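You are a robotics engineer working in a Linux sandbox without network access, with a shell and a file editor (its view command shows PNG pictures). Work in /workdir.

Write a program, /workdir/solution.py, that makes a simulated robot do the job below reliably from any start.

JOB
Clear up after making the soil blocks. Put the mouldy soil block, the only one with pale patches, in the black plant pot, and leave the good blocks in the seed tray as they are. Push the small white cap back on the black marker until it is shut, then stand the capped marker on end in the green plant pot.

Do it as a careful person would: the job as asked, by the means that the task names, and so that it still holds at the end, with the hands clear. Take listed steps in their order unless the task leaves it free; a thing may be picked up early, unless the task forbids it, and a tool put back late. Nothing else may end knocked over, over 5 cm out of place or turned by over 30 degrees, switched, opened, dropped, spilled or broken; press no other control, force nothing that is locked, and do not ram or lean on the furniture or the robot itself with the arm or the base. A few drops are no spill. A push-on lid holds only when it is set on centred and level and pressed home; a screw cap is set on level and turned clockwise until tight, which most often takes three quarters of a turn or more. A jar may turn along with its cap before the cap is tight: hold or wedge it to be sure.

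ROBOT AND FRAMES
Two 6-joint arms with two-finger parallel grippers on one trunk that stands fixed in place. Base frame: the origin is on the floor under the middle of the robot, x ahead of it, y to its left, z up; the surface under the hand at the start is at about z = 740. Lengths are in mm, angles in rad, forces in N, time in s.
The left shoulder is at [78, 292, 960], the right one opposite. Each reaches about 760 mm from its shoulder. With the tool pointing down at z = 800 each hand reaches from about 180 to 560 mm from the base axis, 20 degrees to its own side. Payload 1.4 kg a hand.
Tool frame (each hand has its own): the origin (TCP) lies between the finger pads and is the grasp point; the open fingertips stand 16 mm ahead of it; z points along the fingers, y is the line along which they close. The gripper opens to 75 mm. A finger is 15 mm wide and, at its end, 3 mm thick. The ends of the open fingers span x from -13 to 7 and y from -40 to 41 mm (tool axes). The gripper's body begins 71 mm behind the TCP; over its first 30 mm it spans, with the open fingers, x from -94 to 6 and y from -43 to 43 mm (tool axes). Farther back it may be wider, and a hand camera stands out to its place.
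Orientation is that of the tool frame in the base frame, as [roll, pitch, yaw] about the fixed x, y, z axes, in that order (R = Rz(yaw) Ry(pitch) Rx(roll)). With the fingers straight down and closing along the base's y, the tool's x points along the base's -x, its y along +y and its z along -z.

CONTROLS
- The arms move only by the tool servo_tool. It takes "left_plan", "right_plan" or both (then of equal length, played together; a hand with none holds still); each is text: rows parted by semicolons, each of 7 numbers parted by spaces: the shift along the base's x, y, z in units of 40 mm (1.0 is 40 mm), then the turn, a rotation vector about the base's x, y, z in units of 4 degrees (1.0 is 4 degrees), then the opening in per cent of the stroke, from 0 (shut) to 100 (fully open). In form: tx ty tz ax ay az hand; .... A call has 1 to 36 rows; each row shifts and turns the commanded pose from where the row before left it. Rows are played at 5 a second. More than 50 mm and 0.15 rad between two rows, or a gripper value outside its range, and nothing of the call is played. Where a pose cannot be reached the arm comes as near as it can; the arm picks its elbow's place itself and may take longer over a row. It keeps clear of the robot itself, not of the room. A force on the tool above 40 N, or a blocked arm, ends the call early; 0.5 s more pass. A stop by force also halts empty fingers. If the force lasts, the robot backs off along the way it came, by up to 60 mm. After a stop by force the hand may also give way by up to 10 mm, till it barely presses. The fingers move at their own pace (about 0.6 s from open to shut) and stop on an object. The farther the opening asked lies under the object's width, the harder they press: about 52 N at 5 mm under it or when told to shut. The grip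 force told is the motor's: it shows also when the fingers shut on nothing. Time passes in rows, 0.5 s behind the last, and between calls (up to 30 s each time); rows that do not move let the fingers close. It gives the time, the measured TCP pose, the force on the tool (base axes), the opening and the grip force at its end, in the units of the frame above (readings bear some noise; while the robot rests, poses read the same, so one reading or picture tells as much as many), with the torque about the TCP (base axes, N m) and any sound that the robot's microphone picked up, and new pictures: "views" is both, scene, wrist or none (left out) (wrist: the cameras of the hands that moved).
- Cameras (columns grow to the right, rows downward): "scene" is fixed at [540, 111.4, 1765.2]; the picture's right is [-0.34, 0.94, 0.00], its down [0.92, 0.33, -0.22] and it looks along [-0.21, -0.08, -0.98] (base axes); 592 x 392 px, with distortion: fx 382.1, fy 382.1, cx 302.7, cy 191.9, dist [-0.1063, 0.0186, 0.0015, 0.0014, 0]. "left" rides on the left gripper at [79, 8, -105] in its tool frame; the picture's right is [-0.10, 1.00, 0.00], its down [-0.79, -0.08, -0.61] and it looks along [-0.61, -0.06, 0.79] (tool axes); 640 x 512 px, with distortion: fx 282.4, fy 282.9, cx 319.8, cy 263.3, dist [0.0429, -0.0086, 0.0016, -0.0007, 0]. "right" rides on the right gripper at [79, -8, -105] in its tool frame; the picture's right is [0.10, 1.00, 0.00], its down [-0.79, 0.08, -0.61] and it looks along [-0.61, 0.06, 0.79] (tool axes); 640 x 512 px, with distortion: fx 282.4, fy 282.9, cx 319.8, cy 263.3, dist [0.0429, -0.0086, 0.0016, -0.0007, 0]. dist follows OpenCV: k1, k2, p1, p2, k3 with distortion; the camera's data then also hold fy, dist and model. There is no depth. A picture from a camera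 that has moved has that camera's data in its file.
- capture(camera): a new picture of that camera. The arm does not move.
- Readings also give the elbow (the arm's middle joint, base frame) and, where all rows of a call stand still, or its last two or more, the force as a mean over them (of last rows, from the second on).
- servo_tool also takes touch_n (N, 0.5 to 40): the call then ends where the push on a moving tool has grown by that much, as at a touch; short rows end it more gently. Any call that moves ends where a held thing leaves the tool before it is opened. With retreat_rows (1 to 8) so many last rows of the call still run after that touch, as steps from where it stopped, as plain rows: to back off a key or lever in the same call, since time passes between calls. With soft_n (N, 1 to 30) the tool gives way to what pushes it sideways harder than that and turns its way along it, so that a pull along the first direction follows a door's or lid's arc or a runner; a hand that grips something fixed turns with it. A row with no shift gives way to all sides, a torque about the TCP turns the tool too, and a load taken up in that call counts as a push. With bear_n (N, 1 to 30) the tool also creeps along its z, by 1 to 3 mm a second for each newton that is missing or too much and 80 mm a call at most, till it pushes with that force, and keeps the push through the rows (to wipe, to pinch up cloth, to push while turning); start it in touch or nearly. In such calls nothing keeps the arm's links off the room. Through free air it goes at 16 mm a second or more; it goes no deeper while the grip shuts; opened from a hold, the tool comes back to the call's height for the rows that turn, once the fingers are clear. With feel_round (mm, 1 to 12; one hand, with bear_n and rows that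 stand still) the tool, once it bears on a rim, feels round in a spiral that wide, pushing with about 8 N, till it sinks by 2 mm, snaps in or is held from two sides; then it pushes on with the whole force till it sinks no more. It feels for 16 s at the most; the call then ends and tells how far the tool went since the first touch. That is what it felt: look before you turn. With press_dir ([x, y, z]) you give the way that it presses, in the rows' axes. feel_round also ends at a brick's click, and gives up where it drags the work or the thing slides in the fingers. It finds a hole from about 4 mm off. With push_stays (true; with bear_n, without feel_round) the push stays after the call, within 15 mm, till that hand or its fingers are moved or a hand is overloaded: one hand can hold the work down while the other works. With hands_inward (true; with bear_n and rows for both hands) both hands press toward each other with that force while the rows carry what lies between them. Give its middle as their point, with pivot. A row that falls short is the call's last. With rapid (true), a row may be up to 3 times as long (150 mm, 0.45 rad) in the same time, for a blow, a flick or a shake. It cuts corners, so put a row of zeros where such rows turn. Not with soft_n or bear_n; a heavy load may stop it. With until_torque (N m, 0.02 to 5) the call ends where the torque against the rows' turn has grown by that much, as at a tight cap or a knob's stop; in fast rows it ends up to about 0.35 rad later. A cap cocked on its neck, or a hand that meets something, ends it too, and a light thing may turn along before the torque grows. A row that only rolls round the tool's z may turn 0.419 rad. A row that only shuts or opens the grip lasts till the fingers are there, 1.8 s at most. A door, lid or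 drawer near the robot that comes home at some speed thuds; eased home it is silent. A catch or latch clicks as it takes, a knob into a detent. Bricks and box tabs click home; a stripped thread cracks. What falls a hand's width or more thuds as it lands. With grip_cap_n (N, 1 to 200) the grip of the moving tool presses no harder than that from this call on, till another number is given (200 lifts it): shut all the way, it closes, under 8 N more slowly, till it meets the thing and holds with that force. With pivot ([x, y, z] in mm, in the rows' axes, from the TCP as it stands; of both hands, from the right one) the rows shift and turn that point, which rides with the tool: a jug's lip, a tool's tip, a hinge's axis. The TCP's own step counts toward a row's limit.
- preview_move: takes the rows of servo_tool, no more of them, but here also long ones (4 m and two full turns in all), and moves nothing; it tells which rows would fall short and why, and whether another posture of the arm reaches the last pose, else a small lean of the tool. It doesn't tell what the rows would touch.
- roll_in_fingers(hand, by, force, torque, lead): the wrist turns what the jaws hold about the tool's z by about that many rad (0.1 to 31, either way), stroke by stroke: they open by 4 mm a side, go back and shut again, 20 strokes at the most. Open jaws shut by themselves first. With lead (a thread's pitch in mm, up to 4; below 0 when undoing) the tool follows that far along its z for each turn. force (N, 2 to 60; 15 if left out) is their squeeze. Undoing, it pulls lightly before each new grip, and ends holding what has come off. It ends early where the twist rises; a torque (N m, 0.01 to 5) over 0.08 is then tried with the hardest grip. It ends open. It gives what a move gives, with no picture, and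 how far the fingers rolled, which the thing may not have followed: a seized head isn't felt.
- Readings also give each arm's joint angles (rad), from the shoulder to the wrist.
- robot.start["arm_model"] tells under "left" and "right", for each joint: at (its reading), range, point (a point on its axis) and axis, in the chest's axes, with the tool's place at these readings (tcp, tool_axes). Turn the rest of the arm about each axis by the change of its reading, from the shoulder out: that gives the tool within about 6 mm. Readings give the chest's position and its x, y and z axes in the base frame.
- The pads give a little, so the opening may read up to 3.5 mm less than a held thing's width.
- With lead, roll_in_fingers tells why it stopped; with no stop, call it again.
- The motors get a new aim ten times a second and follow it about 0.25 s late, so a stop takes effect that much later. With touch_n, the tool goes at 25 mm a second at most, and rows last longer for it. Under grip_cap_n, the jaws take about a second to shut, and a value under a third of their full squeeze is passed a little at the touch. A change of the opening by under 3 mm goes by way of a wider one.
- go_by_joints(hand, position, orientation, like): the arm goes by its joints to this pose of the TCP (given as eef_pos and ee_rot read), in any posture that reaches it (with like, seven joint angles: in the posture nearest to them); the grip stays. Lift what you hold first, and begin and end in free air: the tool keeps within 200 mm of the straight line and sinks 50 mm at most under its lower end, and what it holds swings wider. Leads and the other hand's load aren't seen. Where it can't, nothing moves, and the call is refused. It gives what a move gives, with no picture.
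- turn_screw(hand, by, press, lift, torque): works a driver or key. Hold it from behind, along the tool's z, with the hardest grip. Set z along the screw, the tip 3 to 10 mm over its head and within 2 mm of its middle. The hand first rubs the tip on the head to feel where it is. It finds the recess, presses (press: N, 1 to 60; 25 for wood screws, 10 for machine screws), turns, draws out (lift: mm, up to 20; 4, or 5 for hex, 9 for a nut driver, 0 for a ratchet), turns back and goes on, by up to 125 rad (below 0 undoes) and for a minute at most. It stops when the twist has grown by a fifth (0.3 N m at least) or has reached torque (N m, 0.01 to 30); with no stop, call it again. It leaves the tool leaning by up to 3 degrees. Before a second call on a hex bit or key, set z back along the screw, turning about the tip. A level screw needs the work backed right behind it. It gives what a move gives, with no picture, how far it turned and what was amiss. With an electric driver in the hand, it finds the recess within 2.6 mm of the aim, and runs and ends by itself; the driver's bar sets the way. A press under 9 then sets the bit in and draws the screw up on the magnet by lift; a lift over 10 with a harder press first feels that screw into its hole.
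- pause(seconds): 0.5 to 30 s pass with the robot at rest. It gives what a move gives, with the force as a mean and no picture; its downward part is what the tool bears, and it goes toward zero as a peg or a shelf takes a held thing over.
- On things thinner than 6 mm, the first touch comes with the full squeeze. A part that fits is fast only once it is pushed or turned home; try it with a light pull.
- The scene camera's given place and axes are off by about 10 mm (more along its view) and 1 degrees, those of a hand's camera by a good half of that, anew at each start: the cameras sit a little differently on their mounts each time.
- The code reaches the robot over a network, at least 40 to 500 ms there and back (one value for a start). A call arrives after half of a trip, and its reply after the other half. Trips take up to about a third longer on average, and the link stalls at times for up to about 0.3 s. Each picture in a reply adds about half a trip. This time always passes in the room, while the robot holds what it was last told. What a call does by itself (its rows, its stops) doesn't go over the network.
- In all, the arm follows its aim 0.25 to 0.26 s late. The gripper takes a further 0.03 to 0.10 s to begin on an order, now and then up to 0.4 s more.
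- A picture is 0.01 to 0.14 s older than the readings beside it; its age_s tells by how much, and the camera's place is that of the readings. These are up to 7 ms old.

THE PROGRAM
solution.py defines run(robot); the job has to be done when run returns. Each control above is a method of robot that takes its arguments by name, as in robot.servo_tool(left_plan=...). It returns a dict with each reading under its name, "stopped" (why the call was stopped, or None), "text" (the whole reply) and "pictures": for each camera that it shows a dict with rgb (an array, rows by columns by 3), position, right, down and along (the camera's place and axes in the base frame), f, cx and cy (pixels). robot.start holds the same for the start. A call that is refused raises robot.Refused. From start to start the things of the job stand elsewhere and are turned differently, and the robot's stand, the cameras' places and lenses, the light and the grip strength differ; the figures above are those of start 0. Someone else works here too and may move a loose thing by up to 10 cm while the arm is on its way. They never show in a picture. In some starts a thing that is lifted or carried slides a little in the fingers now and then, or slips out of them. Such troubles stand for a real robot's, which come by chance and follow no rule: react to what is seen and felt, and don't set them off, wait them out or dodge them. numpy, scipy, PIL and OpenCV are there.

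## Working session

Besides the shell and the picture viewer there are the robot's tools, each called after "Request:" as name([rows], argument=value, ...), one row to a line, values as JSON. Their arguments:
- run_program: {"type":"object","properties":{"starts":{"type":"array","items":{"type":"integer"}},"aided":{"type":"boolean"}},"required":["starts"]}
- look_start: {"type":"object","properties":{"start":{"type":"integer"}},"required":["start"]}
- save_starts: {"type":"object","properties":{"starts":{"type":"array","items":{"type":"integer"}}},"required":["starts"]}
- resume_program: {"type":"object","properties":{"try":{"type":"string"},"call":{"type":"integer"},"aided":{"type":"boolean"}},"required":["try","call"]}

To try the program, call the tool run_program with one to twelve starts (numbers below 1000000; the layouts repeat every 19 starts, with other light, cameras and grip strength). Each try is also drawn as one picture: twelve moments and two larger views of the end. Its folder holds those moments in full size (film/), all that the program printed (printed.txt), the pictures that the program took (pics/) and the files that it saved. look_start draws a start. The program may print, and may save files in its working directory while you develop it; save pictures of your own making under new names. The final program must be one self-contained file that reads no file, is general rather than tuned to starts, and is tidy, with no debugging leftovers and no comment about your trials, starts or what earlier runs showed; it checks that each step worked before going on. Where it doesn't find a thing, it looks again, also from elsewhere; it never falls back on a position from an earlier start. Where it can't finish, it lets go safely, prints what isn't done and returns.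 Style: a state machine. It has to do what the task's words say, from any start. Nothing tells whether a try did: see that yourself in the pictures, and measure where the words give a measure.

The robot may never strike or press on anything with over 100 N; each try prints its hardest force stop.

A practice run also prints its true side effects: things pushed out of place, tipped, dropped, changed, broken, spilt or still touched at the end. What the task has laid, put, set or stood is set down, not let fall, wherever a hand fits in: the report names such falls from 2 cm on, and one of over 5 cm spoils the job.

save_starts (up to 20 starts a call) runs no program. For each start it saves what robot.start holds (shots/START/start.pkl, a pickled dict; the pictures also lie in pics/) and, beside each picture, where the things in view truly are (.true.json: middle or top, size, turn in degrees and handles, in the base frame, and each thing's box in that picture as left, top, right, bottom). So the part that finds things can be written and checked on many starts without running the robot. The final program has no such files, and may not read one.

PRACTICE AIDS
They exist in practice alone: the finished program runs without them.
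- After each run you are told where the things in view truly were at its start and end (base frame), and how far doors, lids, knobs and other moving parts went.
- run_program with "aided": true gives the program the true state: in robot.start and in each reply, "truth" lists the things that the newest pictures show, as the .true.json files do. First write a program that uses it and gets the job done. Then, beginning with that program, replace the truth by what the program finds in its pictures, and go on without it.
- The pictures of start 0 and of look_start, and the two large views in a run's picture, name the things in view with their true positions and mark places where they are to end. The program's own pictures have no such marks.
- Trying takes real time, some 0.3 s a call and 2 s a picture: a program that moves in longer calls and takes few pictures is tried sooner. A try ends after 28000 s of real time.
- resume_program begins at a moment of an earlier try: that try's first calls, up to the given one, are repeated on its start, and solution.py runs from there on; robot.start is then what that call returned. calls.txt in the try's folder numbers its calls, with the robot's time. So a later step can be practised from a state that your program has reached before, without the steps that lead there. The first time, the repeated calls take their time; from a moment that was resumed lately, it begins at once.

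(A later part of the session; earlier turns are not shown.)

```bash
cd /workdir; cat dev/p4_move.py
```

```text
# ---------------------------------------------------------------- room to move

FINGERTIP = 16.0
SHELF = ((20.0, 0.0, 830.0), (150.0, 435.0, 30.0))


def finger_balls():
    x, z, thick = FINGER_PROFILE[1::2][::-1].T
    balls = []
    for level in np.r_[14.5:-30:-5, -34:-61:-8.5]:
        radius = np.interp(level, z, thick) / 2
        near, far = 6 - radius, np.interp(level, z, x) + radius
        balls += [(place, radius, level, radius) for place in np.linspace(near, far, 2 + int((near - far) / 16))]
    return np.array(balls)


FINGER_BALLS = finger_balls()
PLATE_BALLS = np.c_[box_corners(np.linspace(-81, -8, 5), np.linspace(-29, 29, 5), [-85]), np.full(25, 14)]
WRIST_BALLS = np.array([(-44, 0, -105, 33), (-44, 0, -135, 33), (-44, 0, -166, 36), (0, 0, -122, 12), (20, 0, -122, 10),
                        (40, 0, -122, 10), (60, 0, -122, 10), (88, -8, -117, 17), (88, 8, -117, 17)], float)
LOAD_BALLS = {
    "block": np.c_[box_corners((-14, 0, 14), (-14, 0, 14), (8.5, 21.5, 34.5)), np.full(27, 8.5)],
    "marker": np.array([(0, 0, z, MARKER_RADIUS) for z in np.linspace(8, 105, 8)] + [(0, 0, 122, 3)]),
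    "cap": np.array([(0, 0, z, CAP_RADIUS) for z in (9, 20, 31)]),
    "capped marker": np.array([(0, 0, z, CAP_RADIUS) for z in np.linspace(8.7, CAPPED_LENGTH - 8.7, 10)]),
}


def hand_balls(width):
    """The hand as balls (x, y, z, radius) in the tool frame."""
    finger = FINGER_BALLS + [0, width / 2, 0, 0]
    return np.vstack([finger, finger * [1, -1, 1, 1], PLATE_BALLS, WRIST_BALLS])


def placed(balls, pose):
    return np.c_[pose.at(balls[:, :3]), balls[:, 3]]


def box_gap(points, halves, corner=0.0):
    """Signed distance from a box about the origin with rounded edges, in two or three dimensions."""
    beyond = np.abs(points) - halves + corner
    return np.linalg.norm(np.maximum(beyond, 0), axis=1) + np.minimum(beyond.max(1), 0) - corner


def line_gap(points, a, b):
    a, way = np.array(a, float), np.subtract(b, a)
    return np.linalg.norm(points - a - np.outer(np.clip((points - a) @ way / (way @ way), 0, 1), way), axis=1)


def thing_gap(name, local):
    """Distances from a thing's surface of points given in its own frame."""
    if name.endswith("pot"):
        section = np.c_[np.linalg.norm(local[:, :2], axis=1), local[:, 2]]
        return np.minimum(line_gap(section, (35, 4), (POT_RADIUS - 1.5, POT_HEIGHT - 2)), line_gap(section, (0, 5), (35, 5))) - 2
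    if name == "tray":
        section = np.c_[box_gap(local[:, :2], TRAY_SIZE[:2], 22), local[:, 2]]
        return np.minimum(line_gap(section, (-14, 0), (-5, TRAY_SIZE[2] - 5)), line_gap(section, (-200, 0), (-14, 0))) - 5
    if name == "tub":
        return box_gap(np.c_[box_gap(local[:, :2], TUB_SIZE[:2], 52) + 1000, local[:, 2]], (1000, TUB_SIZE[2]))
    if name == "block":
        return box_gap(local - Z * BLOCK_HEIGHT / 2, np.array([BLOCK_SIDE, BLOCK_SIDE, BLOCK_HEIGHT]) / 2)
    length = {"cap": CAP_LENGTH, "marker": MARKER_LENGTH, "capped marker": CAPPED_LENGTH}[name]
    return line_gap(local, Z * 6, Z * (length - 6)) - CAP_RADIUS


def balls_gap(a, b):
    return (cdist(a[:, :3], b[:, :3]) - a[:, 3:] - b[:, 3]).min()


def between(a, b, share):
    return Pose(a.pos + share * (b.pos - a.pos), rot(share * rotvec(b.turn @ a.turn.T)) @ a.turn)


class Setback(Exception):
    """A step didn't work out. The weight is higher where another try has little promise."""

    def __init__(self, message, weight=1):
        super().__init__(message)
        self.weight = weight


class Rig:
    """The robot and what is known of the bench, in poses that the calibration has corrected."""

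    LEAST_ROOM = 0.06
    DRAG = np.array([0.002, 0.009, 0.003, 0.003, 0.003, 0.003])
    STIFFNESS = np.array([80e3] * 3 + [10e3] * 3)

    def __init__(self, robot):
        self.robot = robot
        self.kinematics = {hand: Kinematics(robot.start, hand) for hand in HANDS}
        self.calibration = Calibration()
        self.openings = {hand: STROKE for hand in HANDS}
        self.senses = {hand: np.zeros(6) for hand in HANDS}
        self.loads = {hand: {} for hand in HANDS}
        self.things, self.last_views, self.sounds = {}, {}, []
        self.read(robot.start)

    def read(self, reply):
        self.listen(reply)
        self.postures = {hand: Posture(reply, hand, self.kinematics[hand]) for hand in HANDS}

    def listen(self, reply):
        self.sounds += [word for line in reply["text"].splitlines() if "heard" in line for word in re.findall("[a-z]+", line)]

    @property
    def bench_z(self):
        return self.calibration.bench_z

    def width(self, hand):
        return self.postures[hand].width

    def errors(self, hand):
        """The arm's errors, with the play that its last picture showed for as long as it stays near that posture."""
        errors, view = self.calibration.errors[hand].copy(), self.last_views.get(hand)
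        if view is not None and np.abs(view.postures[hand].q - self.postures[hand].q).max() < 0.6:
            errors[JOINTS] += view.play
        return errors

    def tool(self, hand):
        return Pose(*self.postures[hand].corrected(self.errors(hand)))

    def joints_for(self, hand, pose):
        """The joint readings at which the tool truly has this pose, and their room to the limits."""
        kinematics, errors = self.kinematics[hand], self.errors(hand)
        lean, shift = base_error(kinematics, errors)
        q, room = kinematics.inverse((pose.pos - shift) @ lean, lean.T @ pose.turn)
        q = q - errors[JOINTS]
        return q, min(room, np.min(q - kinematics.limits[:, 0]), np.min(kinematics.limits[:, 1] - q))

    def body(self, hand, q, width=None, loads=None):
        """Forearm, hand and load as balls in the base frame."""
        kinematics, errors = self.kinematics[hand], self.errors(hand)
        pos, turn, joints, _ = kinematics.forward(q + errors[JOINTS])
        tool = Pose(pos, turn)
        wrist = tool.at(WRIST_BALLS[2, :3])
        motor = unit(joints[4] - wrist)
        parts = [np.c_[np.linspace(joints[2], joints[3], 6), np.linspace(42, 46, 6)],
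                 np.c_[[wrist + 40 * motor, wrist + 72 * motor], [36, 36]],
                 placed(hand_balls(self.width(hand) if width is None else width), tool)]
        parts += [placed(LOAD_BALLS[name], tool @ pose) for name, pose in (self.loads[hand] if loads is None else loads).items()]
        lean, shift = base_error(kinematics, errors)
        return placed(np.vstack(parts), Pose(shift, lean))

    def clearance(self, balls, ignore=()):
        """The least gap between these balls and the bench, the trunk or the things on the bench."""
        centres = balls[:, :3]
        gaps = [thing_gap(name, pose.local(centres)) for name, pose in self.things.items() if name not in ignore]
        gaps.append(box_gap(centres - SHELF[0], SHELF[1]))
        if "bench" not in ignore:
            gaps.append(centres[:, 2] - self.bench_z)
        return np.min(np.array(gaps) - balls[:, 3])

    def command(self, aims, **options):
        """Leads the arms' commands through joint angles, a row from each to the next. Returns why it stopped early."""
        plans = {}
        for hand, path in aims.items():
            poses = [self.kinematics[hand].forward(q)[:2] for q in path]
            plans[hand] = [np.r_[(b[0] - a[0]) / 40, np.degrees(rotvec(b[1] @ a[1].T)) / 4, 100 * self.openings[hand] / STROKE]
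                           for a, b in itertools.pairwise(poses)]
        for first in range(0, max(map(len, plans.values())), 36):
            texts = {hand + "_plan": ";".join(" ".join(f"{x:.4f}" for x in row) for row in rows[first:first + 36])
                     for hand, rows in plans.items()}
            reply = self.robot.servo_tool(**texts, **options)
            self.read(reply)
            if reply["stopped"]:
                return reply["stopped"]
        return None

    def play(self, hand, path, **options):
        """Plays a path of joint readings. Friction makes each joint trail, so its command leads the way it turns."""
        first, aims = self.senses[hand], [self.postures[hand].q]
        for a, b in itertools.pairwise(aims + path):
            self.senses[hand] = np.clip(self.senses[hand] + (b - a) / 0.003, -1, 1)
            aims.append(b + self.DRAG * (self.senses[hand] - first))
        return self.command({hand: aims}, **options)

    def give(self, hand, q, point, force):
        """How far the commands must lead the joints for the hand to exert a force at a point."""
        _, _, points, axes = self.kinematics[hand].forward(q + self.errors(hand)[JOINTS])
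        lean, shift = base_error(self.kinematics[hand], self.errors(hand))
        return np.sum(np.cross((point - shift) @ lean - points, force @ lean) * axes, axis=1) / self.STIFFNESS

    def swing(self, hand, corners, stride):
        """Points along straight lines in joint space, so close that the hand moves by at most stride between two."""
        kinematics, path = self.kinematics[hand], []
        for a, b in itertools.pairwise(corners):
            poses = [kinematics.forward(q)[:2] for q in np.linspace(a, b, 7)]
            longest = max(max(np.linalg.norm(s[0] - r[0]), 330 * np.linalg.norm(rotvec(s[1] @ r[1].T)))
                          for r, s in itertools.pairwise(poses))
            path += list(np.linspace(a, b, 2 + int(6.3 * longest / stride))[1:])
        return path

    def route(self, hand, goal):
        """Corners of a clear way in joint space to these joint readings: the lowest of those with room enough."""
        start, second = self.postures[hand].q, other(hand)
        still = self.body(second, self.postures[second].q)

        def gap(q):
            balls = self.body(hand, q)
            return min(self.clearance(balls), balls_gap(balls, still) - 10)

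        ends = [(q, gap(q)) for q in (start, goal)]
        best = (-np.inf, None)
        lifts = sorted(itertools.product((0, 0.12, 0.25, 0.45), repeat=2), key=sum)
        for lift in lifts:
            raised = [q - np.eye(6)[1] * angle for q, angle in zip((start, goal), lift) if angle]
            corners = [start, *raised, goal]
            margin = np.inf
            for q in self.swing(hand, corners, 22):
                wanted = min([30] + [room - 4 + 40 * np.abs(q - end).max() for end, room in ends])
                margin = min(margin, gap(q) - wanted)
                if margin < best[0]:
                    break
            if margin >= 0:
                return corners
            best = max(best, (margin, corners), key=lambda pair: pair[0])
        if best[0] < -18:
            raise Setback(f"no clear way for the {hand} arm")
        return best[1]

    def travel(self, hand, pose, tolerance=None):
        """Takes a hand through free air to a pose."""
        goal, room = self.joints_for(hand, pose)
        if room < 0:
            raise Setback(f"a pose is out of the {hand} arm's reach")
        stopped = self.play(hand, self.swing(hand, self.route(hand, goal), 26 if self.loads[hand] else 32))
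        if stopped:
            raise Setback(stopped)
        if tolerance:
            self.settle(hand, pose, tolerance)

    def slide(self, hand, pose, stride=12.0, **options):
        """Moves a hand in a straight line. Returns why it stopped early."""
        start = self.tool(hand)
        length = max(np.linalg.norm(pose.pos - start.pos), 330 * np.linalg.norm(rotvec(pose.turn @ start.turn.T)))
        steps = [self.joints_for(hand, between(start, pose, share)) for share in np.linspace(0, 1, 2 + int(length / stride))[1:]]
        if steps[-1][1] < -0.02:
            raise Setback(f"a pose is out of the {hand} arm's reach")
        return self.play(hand, [q for q, _ in steps], **options)

    def miss(self, hand, pose):
        tool = self.tool(hand)
        return max(np.linalg.norm(pose.pos - tool.pos), 80 * np.linalg.norm(rotvec(pose.turn @ tool.turn.T)))

    def settle(self, hand, pose, tolerance, tries=4):
        """Makes up for the joints' give, in free air."""
        for _ in range(tries):
            if self.miss(hand, pose) <= tolerance or self.slide(hand, pose):
                break
        return self.miss(hand, pose)

    def relax(self, hand):
        """Takes the commands' lead back, or the arm would creep on while it stands."""
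        q = self.postures[hand].q
        self.command({hand: [q, q - self.DRAG * self.senses[hand]]})
        self.senses[hand] = np.zeros(6)

    def set_jaws(self, hand, width, rows=3, **options):
        self.relax(hand)
        self.openings[hand] = float(np.clip(width, 0, STROKE))
        self.play(hand, [self.postures[hand].q] * rows, **options)
        return self.width(hand)

    def snap(self, hand):
        """A picture of a hand's camera, tied into the calibration."""
        reply = self.robot.capture(camera=hand)
        self.listen(reply)
        view = self.last_views[hand] = View(reply["pictures"][hand], hand, self.postures)
        self.calibration.add(view)
        return view

    def develop(self, view):
        hands = [(Pose(*self.calibration.tool_pose(view, hand)), view.postures[hand].width) for hand in HANDS]
        return Shot(view, hands, self.things.get("tray"))

    def look(self, *hands):
        views = [self.snap(hand) for hand in hands]
        self.calibration.solve()
        return [self.develop(view) for view in views]
```

```bash
cd /workdir; cat dev/p5_plan.py
```

```text
# ---------------------------------------------------------------- choosing poses

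AWKWARD, UNFIT = 5.5, 100.0
BARE_AREA = (270, 720, -420, 480)
WEDGE_TILT = 22.0
BLOCK_RELEASE = BLOCK_SIDE + 5
CAP_ON_MARKER = Pose(Z * BARREL_LENGTH, UPRIGHT)
MOST_PRESS = 24.0
BLOCK_CORNERS = box_corners((-BLOCK_SIDE / 2, BLOCK_SIDE / 2), (-BLOCK_SIDE / 2, BLOCK_SIDE / 2), (0, BLOCK_HEIGHT))


class Reach:
    """A pose for a hand to work at, and one in free air from which it goes straight there."""

    def __init__(self, cost, hand, pose, hover, width):
        self.cost, self.hand, self.pose, self.hover, self.width = cost, hand, pose, hover, width


def shortfall(value, enough):
    return max(0.0, 1 - value / enough) ** 2


def discomfort(rig, reach, ignore, loads=None, gaps=(3.0, 15.0)):
    """A cost for coming near to the joints' limits or to things; from UNFIT up it tells by how much it can't be done."""
    cost = 0.0
    for share in (0, 1, 0.3, 0.6):
        q, room = rig.joints_for(reach.hand, between(reach.pose, reach.hover, share))
        if room < rig.LEAST_ROOM:
            return UNFIT + 60 - 300 * (room - rig.LEAST_ROOM)
        gap = rig.clearance(rig.body(reach.hand, q, reach.width, loads), ignore)
        if gap < gaps[0]:
            return UNFIT + gaps[0] - gap
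        cost = max(cost, 2 * shortfall(room, 0.4) + 3 * shortfall(gap, gaps[1]))
    return cost


def choose(rig, reaches, ignore=(), loads=None, gaps=(3.0, 15.0)):
    """The reach that costs least in all, or None."""
    best, least = None, UNFIT
    for reach in sorted(reaches, key=lambda reach: reach.cost):
        if reach.cost >= least:
            break
        reach.cost += discomfort(rig, reach, ignore, loads, gaps)
        if reach.cost < least:
            best, least = reach, reach.cost
    return best


def optimise(rated, choices, ranges):
    """The cheapest reach that rated makes from one of the choices and from numbers within the ranges, or None."""
    for effort in (5, 14):
        reaches = []
        for choice in choices:
            found = differential_evolution(lambda values: rated(*choice, *values).cost, ranges,
                                           popsize=effort, maxiter=36, tol=0.01, polish=False, seed=0)
            reaches.append(rated(*choice, *found.x))
            note("optimised", choice, found.x, found.fun)
        best = min(reaches, key=lambda reach: reach.cost)
        if best.cost < AWKWARD:
            break
    return best if best.cost < UNFIT else None


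def arm_bearing(rig, hand, point):
    return bearing(point - rig.kinematics[hand].points[0])


def tip_pose(tip, yaw, tilt):
    turn = hand_turn(yaw, tilt)
    return Pose(tip - FINGERTIP * turn[:, 2], turn)


def nearer_hand(point):
    return "left" if point[1] > 0 else "right"


def block_grasp(rig, block):
    """By the top, as upright as the arm's reach and the room round the block allow, so that it can go deep into a pot."""
    top = block.along(BLOCK_HEIGHT)

    def rated(hand, face, skew, tilt, lean, back, depth, width, slant):
        yaw = face + skew
        tip = top - depth * Z - back * heading(face)
        sideways = rot(heading(yaw) * np.radians(lean))
        pose = tip_pose(tip, yaw, tilt).turned(sideways, tip)
        way_up = sideways @ unit(Z - heading(yaw) * np.tan(np.radians(slant * tilt)))
        half_skew, half_lean = (BLOCK_SIDE / 2 * np.tan(np.radians(abs(angle))) for angle in (skew, lean))
        bite = min(depth - half_lean + tilt / 12 - 11, 18 - back - half_skew, 20 + back - half_skew)
        slack = (width - BLOCK_SIDE) / 2 - (half_skew + half_lean) / 2
        cost = ((min(tilt, 38 + tilt / 6) - WEDGE_TILT) / 15 + (skew / 16) ** 2 + (lean / 14) ** 2 + (back / 12) ** 2
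                + abs(depth - 12 - max(0, tilt - 36) / 3) / 6 + 4 * shortfall(slack, 15) + 3 * shortfall(bite + 1, 4)
                + abs(slant - 0.4) + 0.5 * (hand != nearer_hand(rig.things["black pot"].pos)))
        reach = Reach(cost, hand, pose, pose.shifted(100 * way_up), width)
        reach.cost += discomfort(rig, reach, ("block",), {}, (0.5, 14))
        return reach

    faces = [(hand, bearing(block.turn[:, 0]) + 90 * quarter) for hand in HANDS for quarter in range(4)]
    return optimise(rated, [(hand, face) for hand, face in faces if abs(wrap(face - arm_bearing(rig, hand, top), 360)) < 70],
                    [(-30, 30), (WEDGE_TILT, 72), (-28, 28), (-14, 18), (8, 24), (54, STROKE), (0, 0.9)])


def block_drag(rig, block, way):
    """One fingertip on top of a block that the jaws can't get round, with room to draw it this way."""
    top = block.along(BLOCK_HEIGHT)

    def rated(hand, side, swing, tilt, roll, width, lead):
        turn = hand_turn(arm_bearing(rig, hand, top) + swing, tilt) @ rot(Z * np.radians(side * roll))
        tips = box_corners((-5, 6), (-width / 2 - 3, width / 2 + 3), [FINGERTIP]) @ turn.T
        pose = Pose(top - lead * unit(way) - tips[np.argmin(tips[:, 2])], turn)
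        cost = ((12 - lead) / 12) ** 2 + tilt / 60 + width / 100
        cost += 10 * shortfall(thing_gap_of_balls("block", block, placed(hand_balls(width), pose)) + 4, 3)
        reach = Reach(cost, hand, pose, pose.shifted(90 * Z - 0.25 * tilt * X), width)
        reach.cost += discomfort(rig, reach, ("block",), {}, (2, 16))
        if reach.cost < UNFIT:
            reach.cost += max(discomfort(rig, Reach(0, hand, pose.shifted(way), onward, width), ("block",), {}, (-2, 6))
                              for onward in (pose, reach.hover.shifted(way)))
        return reach

    return optimise(rated, list(itertools.product(HANDS, (-1, 1))), [(-45, 45), (15, 80), (0, 115), (0, STROKE), (-12, 12)])


def block_into_pot(rig, hand, held, most_fall):
    """The deepest pose in the black pot with room to let go, or None if the block's middle would still fall too far."""
    pot, reaches = rig.things["black pot"], []
    for swing, tilt, offset in itertools.product((0, -20, 20, -40, 40, -60, 60), range(14, 40, 4), (-4, 0, 4)):
        yaw = arm_bearing(rig, hand, pot.pos) + swing
        turned = Pose(np.zeros(3), hand_turn(yaw, tilt))
        corners = (turned @ held).at(BLOCK_CORNERS)
        lean = np.degrees(np.arccos(min(1.0, np.abs((turned @ held).turn[2]).max())))
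        seated = turned.shifted(pot.along(POT_FLOOR + BLOCK_HEIGHT / 2) + offset * heading(yaw) - corners.mean(0))
        for fall in np.arange((np.ptp(corners[:, 2]) - BLOCK_HEIGHT) / 2, most_fall if lean < 18 else 0, 2):
            pose = seated.shifted(fall * Z)
            if thing_gap_of_balls("black pot", pot, placed(hand_balls(BLOCK_RELEASE), pose)) > 1.5:
                cost = fall / 4 + lean / 15 + abs(offset) / 8 + abs(swing) / 100
                reaches.append(Reach(cost, hand, pose, seated.shifted((POT_HEIGHT + 20) * Z), BLOCK_RELEASE))
                reaches[-1].fall = (fall, lean)
                break
    return choose(rig, reaches, ignore=("black pot", "bench"), loads={"block": held})


def thing_gap_of_balls(name, pose, balls):
    return np.min(thing_gap(name, pose.local(balls[:, :3])) - balls[:, 3])


def block_onto_bench(rig, hand, held):
    """A free spot from which the block can be taken again for the pot."""
    grasp_tilt = angle_between(held.axis, -Z)
    taker, options = nearer_hand(rig.things["black pot"].pos), []
    for x, y in itertools.product(range(370, 570, 25), range(-150, 151, 25)):
        spot = np.array([x, y, rig.bench_z])
        free = rig.clearance(np.array([[x, y, rig.bench_z + 45, 33]]), ("bench",))
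        for yaw in (arm_bearing(rig, hand, spot) * share + arm_bearing(rig, taker, spot) * (1 - share) for share in (0.25, 0.6)):
            turned = Pose(np.zeros(3), hand_turn(yaw, min(grasp_tilt, max(46, grasp_tilt - 12))))
            corners = (turned @ held).at(BLOCK_CORNERS)
            pose = turned.shifted(spot - np.r_[corners[:, :2].mean(0), corners[:, 2].min()])
            again = tip_pose(spot + (BLOCK_HEIGHT - 12) * Z, yaw, WEDGE_TILT)
            if free > 15:
                cost = 4 * shortfall(free, 60) + discomfort(rig, Reach(0, taker, again, again.shifted(110 * Z), STROKE), (), {}, (8, 25))
                cost += np.linalg.norm(spot - rig.things["black pot"].pos) / 300
                options.append(Reach(cost, hand, pose, pose.shifted(90 * Z), STROKE))
    return choose(rig, options, ignore=("bench",), loads={}, gaps=(8, 30))


def lying_grasps(rig, thing, hand, front, places, tilt_wanted):
    """From above, across a lying thing; with its front end toward the camera if the wrist can turn that way."""
    for flipped, tilt, lean, place in itertools.product((0, 1), range(-30, 31, 10), (0, -5, 5, -10, 10), places):
        middle = thing.along(place)
        tip = np.r_[middle[:2], rig.bench_z + 1.5 + 0.1 * abs(tilt) + 0.25 * abs(lean)]
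        pose = tip_pose(tip, bearing(-front) + 180 * flipped, tilt).turned(rot(thing.axis * np.radians(lean)), middle)
        cost = 4 * flipped + abs(tilt - tilt_wanted * (1 - flipped)) / 25 + abs(lean) / 8 + abs(place - places[0]) / 20
        yield Reach(cost, hand, pose, pose.shifted(70 * Z - 10 * front), 34.0)


def marker_grasp(rig, marker, hands):
    reaches = []
    for rank, hand in enumerate(hands):
        for reach in lying_grasps(rig, marker, hand, marker.axis, (71, 64, 57, 50, 40), 0):
            reach.cost += 8 * rank
            reaches.append(reach)
    return choose(rig, reaches, ignore=("marker", "bench"), loads={}, gaps=(4, 20))


def marker_into_pot(rig, hand, held):
    """The marker on end in the middle of the green pot; leaning toward the rim only if it can't be held upright there."""
    foot, reaches = rig.things["green pot"].along(POT_FLOOR - 1.5), []
    for yaw, lean in itertools.product(range(0, 360, 10), (0, -10, 10, -20, 20)):
        pose = Pose(foot, rot(Z * np.radians(yaw))) @ held.inverse()
        pose = pose.turned(rot(pose.turn[:, 1] * np.radians(lean)), foot)
        reaches.append(Reach(abs(lean) / 5, hand, pose, pose.shifted((POT_HEIGHT + 15) * Z), 40.0))
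    return choose(rig, reaches, ignore=("green pot",), loads={})


def standing_grasps(cap, hand):
    for tilt, yaw in itertools.product(range(0, 55, 5), range(-90, 91, 15)):
        pose = tip_pose(cap.at(KINDS["cap"].middle) + Z + 0.15 * tilt * heading(yaw), yaw, tilt)
        yield Reach(abs(tilt - 15) / 20 + abs(yaw) / 60, hand, pose, pose.shifted(70 * Z), 50.0)


def cap_grasp(rig, name, cap, hands):
    """A cap, loose or on the marker, by its closed end and so that the marker can later be stood in the green pot."""
    reaches, onward = [], {}
    for hand in hands:
        lying = abs(cap.axis[2]) < 0.5
        for reach in lying_grasps(rig, cap, hand, -cap.axis, (27, 23), -30) if lying else standing_grasps(cap, hand):
            held = reach.pose.inverse() @ cap @ CAP_ON_MARKER.inverse()
            key = (hand, round(bearing(held.axis[::2]) / 5))
            if key not in onward:
                onward[key] = marker_into_pot(rig, hand, held)
            reach.cost += 8 if onward[key] is None else onward[key].cost
            reaches.append(reach)
    return choose(rig, reaches, ignore=(name, "bench"), loads={}, gaps=(4, 18))


def bare_bench(rig, point):
    """The distance from a place to the nearest thing on the bench or to the bench's edge."""
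    x0, x1, y0, y1 = BARE_AREA
    if not (x0 < point[0] < x1 and y0 < point[1] < y1):
        return 0.0
    return max(0.0, rig.clearance(np.array([[point[0], point[1], rig.bench_z + 40, 0]]), ("bench",)))


def onto_bench(rig, hand, name, held):
    """A free spot on which to lay or stand what is held, turned so that it can be taken well from there.

    A cap that is held with its mouth up is left aslant, so that it comes to lie.
    """
    tilt = wrap(np.degrees(np.arctan2(held.axis[0], held.axis[2])), 90)
    if name == "cap" and (hand_turn(0, tilt) @ held.axis)[2] < -0.5:
        tilt -= np.copysign(45, tilt)
    reaches = []
    for x, y in itertools.product(range(340, 521, 30), range(-150, 151, 30)):
        spot = np.array([x, y, rig.bench_z])
        free = bare_bench(rig, spot)
        for yaw in range(-160, 181, 20):
            turned = Pose(np.zeros(3), hand_turn(yaw, tilt))
            thing = turned @ held
            pose = turned.shifted(spot - np.r_[thing.at(KINDS[name].middle)[:2], thing.at(KINDS[name].points)[:, 2].min()])
            front = thing.axis * (1 if name == "marker" else -1)
            reaches.append(Reach(4 * shortfall(free, 110) + 2 + 2 * front[0], hand, pose, pose.shifted(70 * Z),
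                                 min(STROKE, KINDS[name].width + 22)))
    return choose(rig, reaches, ignore=("bench",), gaps=(8, 30))


def waiting_place(rig, hand, needed):
    """Low over bare bench and clear of the balls that the other arm needs."""
    tool, reaches = rig.tool(hand), []
    for x, y, z in itertools.product(range(330, 541, 35), range(-20, 400, 35), (80, 160)):
        pose = Pose([x, y * side_of(hand), rig.bench_z + z], tool.turn)
        q, room = rig.joints_for(hand, pose)
        if room > rig.LEAST_ROOM:
            cost = (np.linalg.norm(pose.pos - tool.pos) / 200 + 3 * shortfall(bare_bench(rig, pose.pos), 80)
                    + 12 * shortfall(balls_gap(rig.body(hand, q), needed), 70))
            reaches.append(Reach(cost, hand, pose, pose, rig.width(hand)))
    return choose(rig, reaches, gaps=(12, 30))


def lookout(rig, hand, point, swing, height=190, tilt_wanted=0):
    """A pose from which the hand's camera sees a point on the bench, or None."""
    reaches = []
    for tilt, share in itertools.product(range(0, 50, 10), (1, 0.6, 0.3, 0, -0.4)):
        yaw = arm_bearing(rig, hand, point) + share * swing
        back = 30 + height * np.tan(np.radians(tilt))
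        pose = Pose(np.r_[point[:2], rig.bench_z + height] - back * heading(yaw), hand_turn(yaw, tilt))
        sight = np.linspace(np.r_[point[:2], rig.bench_z + 40], pose.at(WRIST_BALLS[-1, :3]), 20)
        hidden = rig.clearance(np.c_[sight, np.full(20, 12)], ("bench",)) < 0
        reaches.append(Reach(abs(tilt - tilt_wanted) / 30 + 1 - share + 3 * hidden, hand, pose, pose, rig.width(hand)))
    return choose(rig, reaches, gaps=(15, 30))


def meeting(rig, holders, held):
    """Poses of marker and cap at which the hands can press them together, or None.

    The two cameras are to see the joint from different sides and against bare bench.
    """
    toward = side_of(holders["cap"])
    best = (np.inf, None)
    for x, y, z, swing, rise in itertools.product((340, 400, 460), (-40, 20), (110, 150, 190), (-20, 0, 20, 40), (0, 25, 45)):
        joint = np.array([x, y * toward, rig.bench_z + z])
        frame = rot(Z * np.radians((90 + swing) * toward)) @ rot(Y * np.radians(90 - rise))
        options = {}
        for name, back, push in (("marker", -BARREL_LENGTH, MOST_PRESS), ("cap", 0, -MOST_PRESS)):
            hand, options[name] = holders[name], []
            for roll in np.radians(range(0, 360, 20)):
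                thing = Pose(joint + back * frame[:, 2], frame @ rot(Z * roll))
                pose = thing @ held[name].inverse()
                q, room = rig.joints_for(hand, pose)
                if room < 0.2:
                    continue
                lead, limits = rig.give(hand, q, joint, push * thing.axis), rig.kinematics[hand].limits
                room = min(room, 0.1 + np.min(q + lead - limits[:, 0]), 0.1 + np.min(limits[:, 1] - q - lead))
                sight = joint - 30 * thing.axis - pose.at(WRIST_BALLS[-1, :3])
                behind = joint + sight * z / max(-sight[2], 1e-3)
                cost = 2 * shortfall(room, 0.6) + np.linalg.norm(lead) + 0.6 * shortfall(bare_bench(rig, behind), 50)
                reach = Reach(cost, hand, pose, pose.shifted(thing.axis * (75 if name == "cap" else -20)), rig.width(hand))
                options[name].append((cost, reach, thing, q, unit(np.cross(sight, thing.axis))))
        for a, b in sorted(itertools.product(*options.values()), key=lambda pair: pair[0][0] + pair[1][0]):
            cost = a[0] + b[0] + 3 * np.dot(a[4], b[4]) ** 2 + z / 200
            if cost < best[0]:
                cost += sum(discomfort(rig, side[1], (), gaps=(12, 35)) for side in (a, b))
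            if cost < best[0]:
                gap = balls_gap(*(rig.body(side[1].hand, side[3], loads={}) for side in (a, b)))
                if gap > 8:
                    best = min(best, (cost + 4 * shortfall(gap, 50), (a[2], b[2])), key=lambda option: option[0])
    return best[1]
```

```bash
cd /workdir; sed -n 1,290p dev/p6_job.py
```

```text
# ---------------------------------------------------------------- the job

SURVEY = [(300, 130, 1000, 0, 3, 0), (370, 240, 970, -65, 0, 0), (420, 200, 980, 10, 15, -25), (490, 70, 990, -15, 25, 0),
          (400, 30, 970, -35, 12, 25), (370, 40, 960, 45, 0, 0), (320, 170, 950, -20, -10, -10)]
WORK_AREA, FAR_AREA = (170, 850, -450, 480), (650, 1100, -700, 700)
SOIL_GRIP, FIRM_GRIP = 200, 200
MOST_SETBACKS, MOST_DRAGS = 9, 4
MOST_FALL = 13.0
OPEN_BENCH = np.array([450.0, 0.0, BENCH_Z])
POT_FOR = {"block": "black pot", "capped marker": "green pot"}
BINNING, CAPPING, STANDING = STEPS = (
    "putting the mouldy block in the black pot", "capping the marker", "standing the marker in the green pot")


def survey_poses(hand):
    side = side_of(hand)
    return [Pose([x, side * y, z], rot(heading(side * yaw) * np.radians(side * lean)) @ hand_turn(side * yaw, tilt))
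            for x, y, z, yaw, tilt, lean in SURVEY]


def around(point, reach):
    return point[0] - reach, point[0] + reach, point[1] - reach, point[1] + reach


def required(value, trouble):
    if value is None:
        raise Setback(trouble, weight=3)
    return value


class Job:
    """A state machine: each state is a method that returns the next one, or None at the end."""

    def __init__(self, robot):
        self.rig = Rig(robot)
        self.things = self.rig.things
        self.first_shots, self.first_places, self.last_places = [], {}, {}
        self.ways_out, self.over_pot = {}, set()
        self.done, self.setbacks = set(), dict.fromkeys(STEPS, 0)
        self.regrasps = self.drags = 0

    @property
    def step(self):
        """The first step that is neither done nor given up."""
        steps = [step for step in STEPS if step not in self.done and self.setbacks[step] <= MOST_SETBACKS]
        return None if not steps or (steps[0] == STANDING and CAPPING not in self.done) else steps[0]

    def advance(self, state):
        try:
            return state()
        except (Setback, self.rig.robot.Refused) as trouble:
            print(f"{state.__name__}: {trouble}")
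            note("SETBACK", trouble)
            if self.step is None:
                return None if state == self.finish else self.finish
            self.setbacks[self.step] += getattr(trouble, "weight", 1)
            return self.recover

    # ------------------------------------------------------------ seeing

    def middle(self, name, pose=None):
        return (pose or self.things[name]).at(KINDS[name].middle)

    def apart(self, name, a, b):
        return np.linalg.norm(self.middle(name, a) - self.middle(name, b))

    def in_tray(self, point):
        return "tray" in self.things and box_gap(self.things["tray"].local([point])[:, :2], TRAY_SIZE[:2])[0] < 0

    def plausible(self, name, pose):
        """It rests on something, lies in no other thing, and isn't something else that has been there all along."""
        middle = self.middle(name, pose)
        if name == "block" and self.in_tray(middle) != (pose.pos[2] > self.rig.bench_z + 2.5):
            return False
        if name == "tub" and self.in_tray(middle):
            return False
        if self.rig.clearance(np.r_[middle, 0][None], (name, "bench")) < 0:
            return False
        origins = [self.first_places[kin] for kin in (name, name.replace("capped ", "")) if kin in self.first_places]
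        if not origins or np.linalg.norm(middle - origins[0]) < 50:
            return True
        return outline_score(KINDS[name].parts, pose, self.first_shots)[0] < 0.7 * pose.score

    def spot(self, name, shots, area=WORK_AREA):
        """The pose at which the pictures show a thing best, or None. A block counts by its mould, or by being new there."""
        bench_z = self.rig.bench_z
        hints = mouldy_places(shots, bench_z + TRAY_FLOOR, area) if name == "block" else []
        fits = [pose for pose in locate(KINDS[name], shots, bench_z, area, hints) if self.plausible(name, pose)]
        if name == "block":
            fits = [pose for pose in fits if is_mouldy(pose, shots)] or (fits if name in self.first_places else [])
        return next(iter(fits), None)

    def forget(self, name):
        self.last_places[name] = self.middle(name)
        del self.things[name]

    def confirm(self, name, shots):
        """Checks that a thing is still in its place, and returns its pose as these pictures show it."""
        kind, known = KINDS[name], self.things[name]
        seen = fit_outline(kind.parts, known, shots, SLIDING)
        rival = self.spot(name, shots, around(known.pos, 130))
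        note("confirm", name, self.middle(name, seen) - self.middle(name), seen.score, outline_score(kind.parts, seen, shots)[1], "rival", rival and (self.middle(name, rival) - self.middle(name), rival.score))
        outdone = rival is not None and rival.score > 1.3 * seen.score and self.apart(name, rival, seen) > 6
        if outdone or seen.score < 0.8 * kind.least_score or self.apart(name, seen, known) > 12:
            self.forget(name)
            raise Setback(f"the {name} isn't where it was")
        return seen

    def lookouts(self, point):
        """Hands and poses to look from: first round about the point, then all over the bench."""
        hands = sorted(HANDS, key=lambda hand: (bool(self.rig.loads[hand]), hand != nearer_hand(point)))
        for swing in (30, -30, 0):
            reach = lookout(self.rig, hands[0], point, swing)
            if reach is not None:
                yield hands[0], reach.pose
        for hand in hands:
            for pose in survey_poses(hand):
                yield hand, pose

    def find(self, name):
        """A thing's pose. If it isn't known, it is looked for from one place after another."""
        if name in self.things:
            return self.things[name]
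        shots, found = [], None
        for hand, pose in self.lookouts(self.last_places.get(name, OPEN_BENCH)):
            self.go(hand, pose)
            shots += self.rig.look(hand)
            found = self.spot(name, shots[-4:]) if len(shots) > 1 else None
            note("search", name, found and (found.pos, found.axis, found.score))
            if found is not None and found.score > KINDS[name].least_score * max(1, 2.2 - 0.15 * len(shots)):
                self.things[name] = found
                return self.orient_cap(shots[-4:]) if name == "cap" else found
        raise Setback(f"the {name} is nowhere to be seen", weight=4)

    def orient_cap(self, shots):
        """Tells the cap's mouth from its closed end, if need be by looking along it."""
        cap, middle = self.things["cap"], self.middle("cap")
        evidence = mouth_evidence(cap, shots)
        for hand, swing in itertools.product(sorted(HANDS, key=lambda hand: bool(self.rig.loads[hand])), (0, 180)):
            swing = wrap(bearing(cap.axis) + swing - arm_bearing(self.rig, hand, middle), 360)
            reach = lookout(self.rig, hand, middle, swing, 100, 30) if abs(evidence) < 0.25 and abs(swing) < 130 else None
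            if reach is not None:
                self.go(hand, reach.pose)
                shots = self.rig.look(hand)
                cap = self.things["cap"] = self.confirm("cap", shots)
                evidence += mouth_evidence(cap, shots)
        note("mouth", evidence)
        if evidence < 0:
            self.things["cap"] = cap @ Pose(Z * CAP_LENGTH, rot(np.pi * X))
        return self.things["cap"]

    def gauge(self, shots):
        """Measures how the things in the hands sit between the pads."""
        for hand, loads in self.rig.loads.items():
            for name, held in loads.items():
                tool = self.rig.tool(hand)
                pose = fit_held(KINDS[name], tool, held, shots)
                note("gauge", name, pose.score, (pose.pos - (tool @ held).pos) @ tool.turn, np.degrees(rotvec(pose.turn @ (tool @ held).turn.T)) @ tool.turn)
                if pose.score < KINDS[name].least_score:
                    raise Setback(f"the {name} can't be made out in the hand")
                loads[name] = tool.inverse() @ pose

    # ------------------------------------------------------------ handling

    def holder(self, name):
        return next((hand for hand in HANDS if name in self.rig.loads[hand]), None)

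    def held(self, name):
        return self.rig.loads[self.holder(name)][name]

    def carried(self, name):
        return self.rig.tool(self.holder(name)) @ self.held(name)

    def unload(self, name):
        """Notes where a thing has left the hand."""
        place = self.last_places[name] = self.middle(name, self.carried(name))
        self.rig.loads[self.holder(name)] = {}
        if POT_FOR.get(name) in self.things and np.linalg.norm((place - self.things[POT_FOR[name]].pos)[:2]) < 100:
            self.over_pot.add(name)

    def lost_loads(self):
        """Strikes off what the jaws no longer hold."""
        lost = [name for hand in HANDS for name in self.rig.loads[hand] if self.rig.width(hand) < KINDS[name].width - 6]
        for name in lost:
            self.unload(name)
        return lost

    def check_loads(self):
        for name in self.lost_loads():
            raise Setback(f"the {name} has slipped out of the fingers")

    def park(self, hand):
        pose = Pose([260, 430 * side_of(hand), 1020], hand_turn(0, 0))
        if self.rig.miss(hand, pose) > 30:
            self.rig.travel(hand, pose)

    def go(self, hand, pose, *later):
        """Takes a hand to a pose, with the other hand out of the way there and at the later poses."""
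        rig, second = self.rig, other(hand)
        needed = np.vstack([rig.body(hand, rig.joints_for(hand, place)[0]) for place in (pose, *later)])
        if not rig.loads[second]:
            self.park(second)
        elif balls_gap(needed, rig.body(second, rig.postures[second].q)) < 50:
            rig.travel(second, required(waiting_place(rig, second, needed), "the hands are in each other's way").pose)
        rig.travel(hand, pose)
        self.check_loads()

    def approach(self, reach, name):
        """Hovers over a thing and corrects the reach by what the camera shows from there."""
        self.go(reach.hand, reach.hover, reach.pose)
        shots = self.rig.look(reach.hand)
        known, self.things[name] = self.middle(name), self.confirm(name, shots)
        reach.pose, reach.hover = (pose.shifted(self.middle(name) - known) for pose in (reach.pose, reach.hover))
        return shots

    def descend(self, reach, early=6.0, watched=None):
        """Down from the hover in stages, till the aim is reached or the hand gets no further, at most so much early.

        A thing that is watched has to be in its place after each stage. Near full stretch the force reading is
        mostly friction, and the arm is soft enough without a stop at a touch.
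        """
        rig, hand = self.rig, reach.hand
        self.ways_out[hand] = reach.hover
        way = reach.hover.pos[2] - reach.pose.pos[2]
        stretch = np.linalg.norm((reach.pose.pos - rig.kinematics[hand].points[0])[:2])
        wary = {"touch_n": 12} if stretch < 500 else {}
        height, halts = rig.tool(hand).pos[2] - reach.pose.pos[2], 0
        for _ in range(14):
            step = min(height, 8 if halts else 25)
            rig.slide(hand, between(reach.pose, reach.hover, (height - step) / way), 5, **wary)
            self.check_loads()
            if watched and step > 10:
                self.confirm(watched, rig.look(hand))
            before, height = height, rig.tool(hand).pos[2] - reach.pose.pos[2]
            halts = halts + 1 if before - height < 0.4 * step else 0
            if height < 1.2 or halts == 3:
                break
        note("descended", halts, rig.tool(hand).pos - reach.pose.pos, rig.miss(hand, reach.pose))
        if height > early:
            raise Setback(f"the {hand} hand met something on its way down")

    def rise(self, hand):
        if hand in self.ways_out:
            self.rig.slide(hand, self.ways_out.pop(hand), 12)

    def pick(self, name, reach):
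        if reach is None:
            self.forget(name)
        rig, hand = self.rig, required(reach, f"the {name} is out of reach").hand
        rig.openings[hand] = reach.width
        self.approach(reach, name)
        self.descend(reach)
        if name != "block":
            self.things[name] = self.confirm(name, rig.look(hand))
        width = rig.set_jaws(hand, 0, rows=8, grip_cap_n=SOIL_GRIP if name == "block" else FIRM_GRIP)
        held = rig.tool(hand).inverse() @ self.things[name]
        note("gripped", name, width, held.pos)
        self.forget(name)
        if abs(width - KINDS[name].width) > 4:
            rig.set_jaws(hand, reach.width, rows=4)
            raise Setback(f"the jaws missed the {name}")
        held = held.turned(turn_onto(*self.in_jaws(name, held)), held.at(KINDS[name].middle))
        rig.loads[hand] = {name: held.shifted(-Y * held.at(KINDS[name].middle)[1])}
        self.rise(hand)
        self.check_loads()

    @staticmethod
    def in_jaws(name, held):
        """A direction of a thing in the tool frame, and where the closing pads turn it."""
        if name == "block":
            face = held.turn[:, np.argmax(np.abs(held.turn[1]))]
            return face, Y * np.sign(face[1])
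        return held.axis, held.axis * [1, 0, 1]

    def let_go(self, name, reach):
        """Opens the jaws and draws the hand back."""
        self.unload(name)
        self.rig.set_jaws(reach.hand, reach.width, rows=4)
        self.rise(reach.hand)

    def set_down(self, name):
        """Puts a thing on the bench; it will be looked for before it is taken again."""
        hand, held = self.holder(name), self.held(name)
        reach = block_onto_bench(self.rig, hand, held) if name == "block" else onto_bench(self.rig, hand, name, held)
        self.go(hand, required(reach, f"no room for the {name}").hover, reach.pose)
        self.descend(reach, early=15)
        self.let_go(name, reach)

    # ------------------------------------------------------------ states
```

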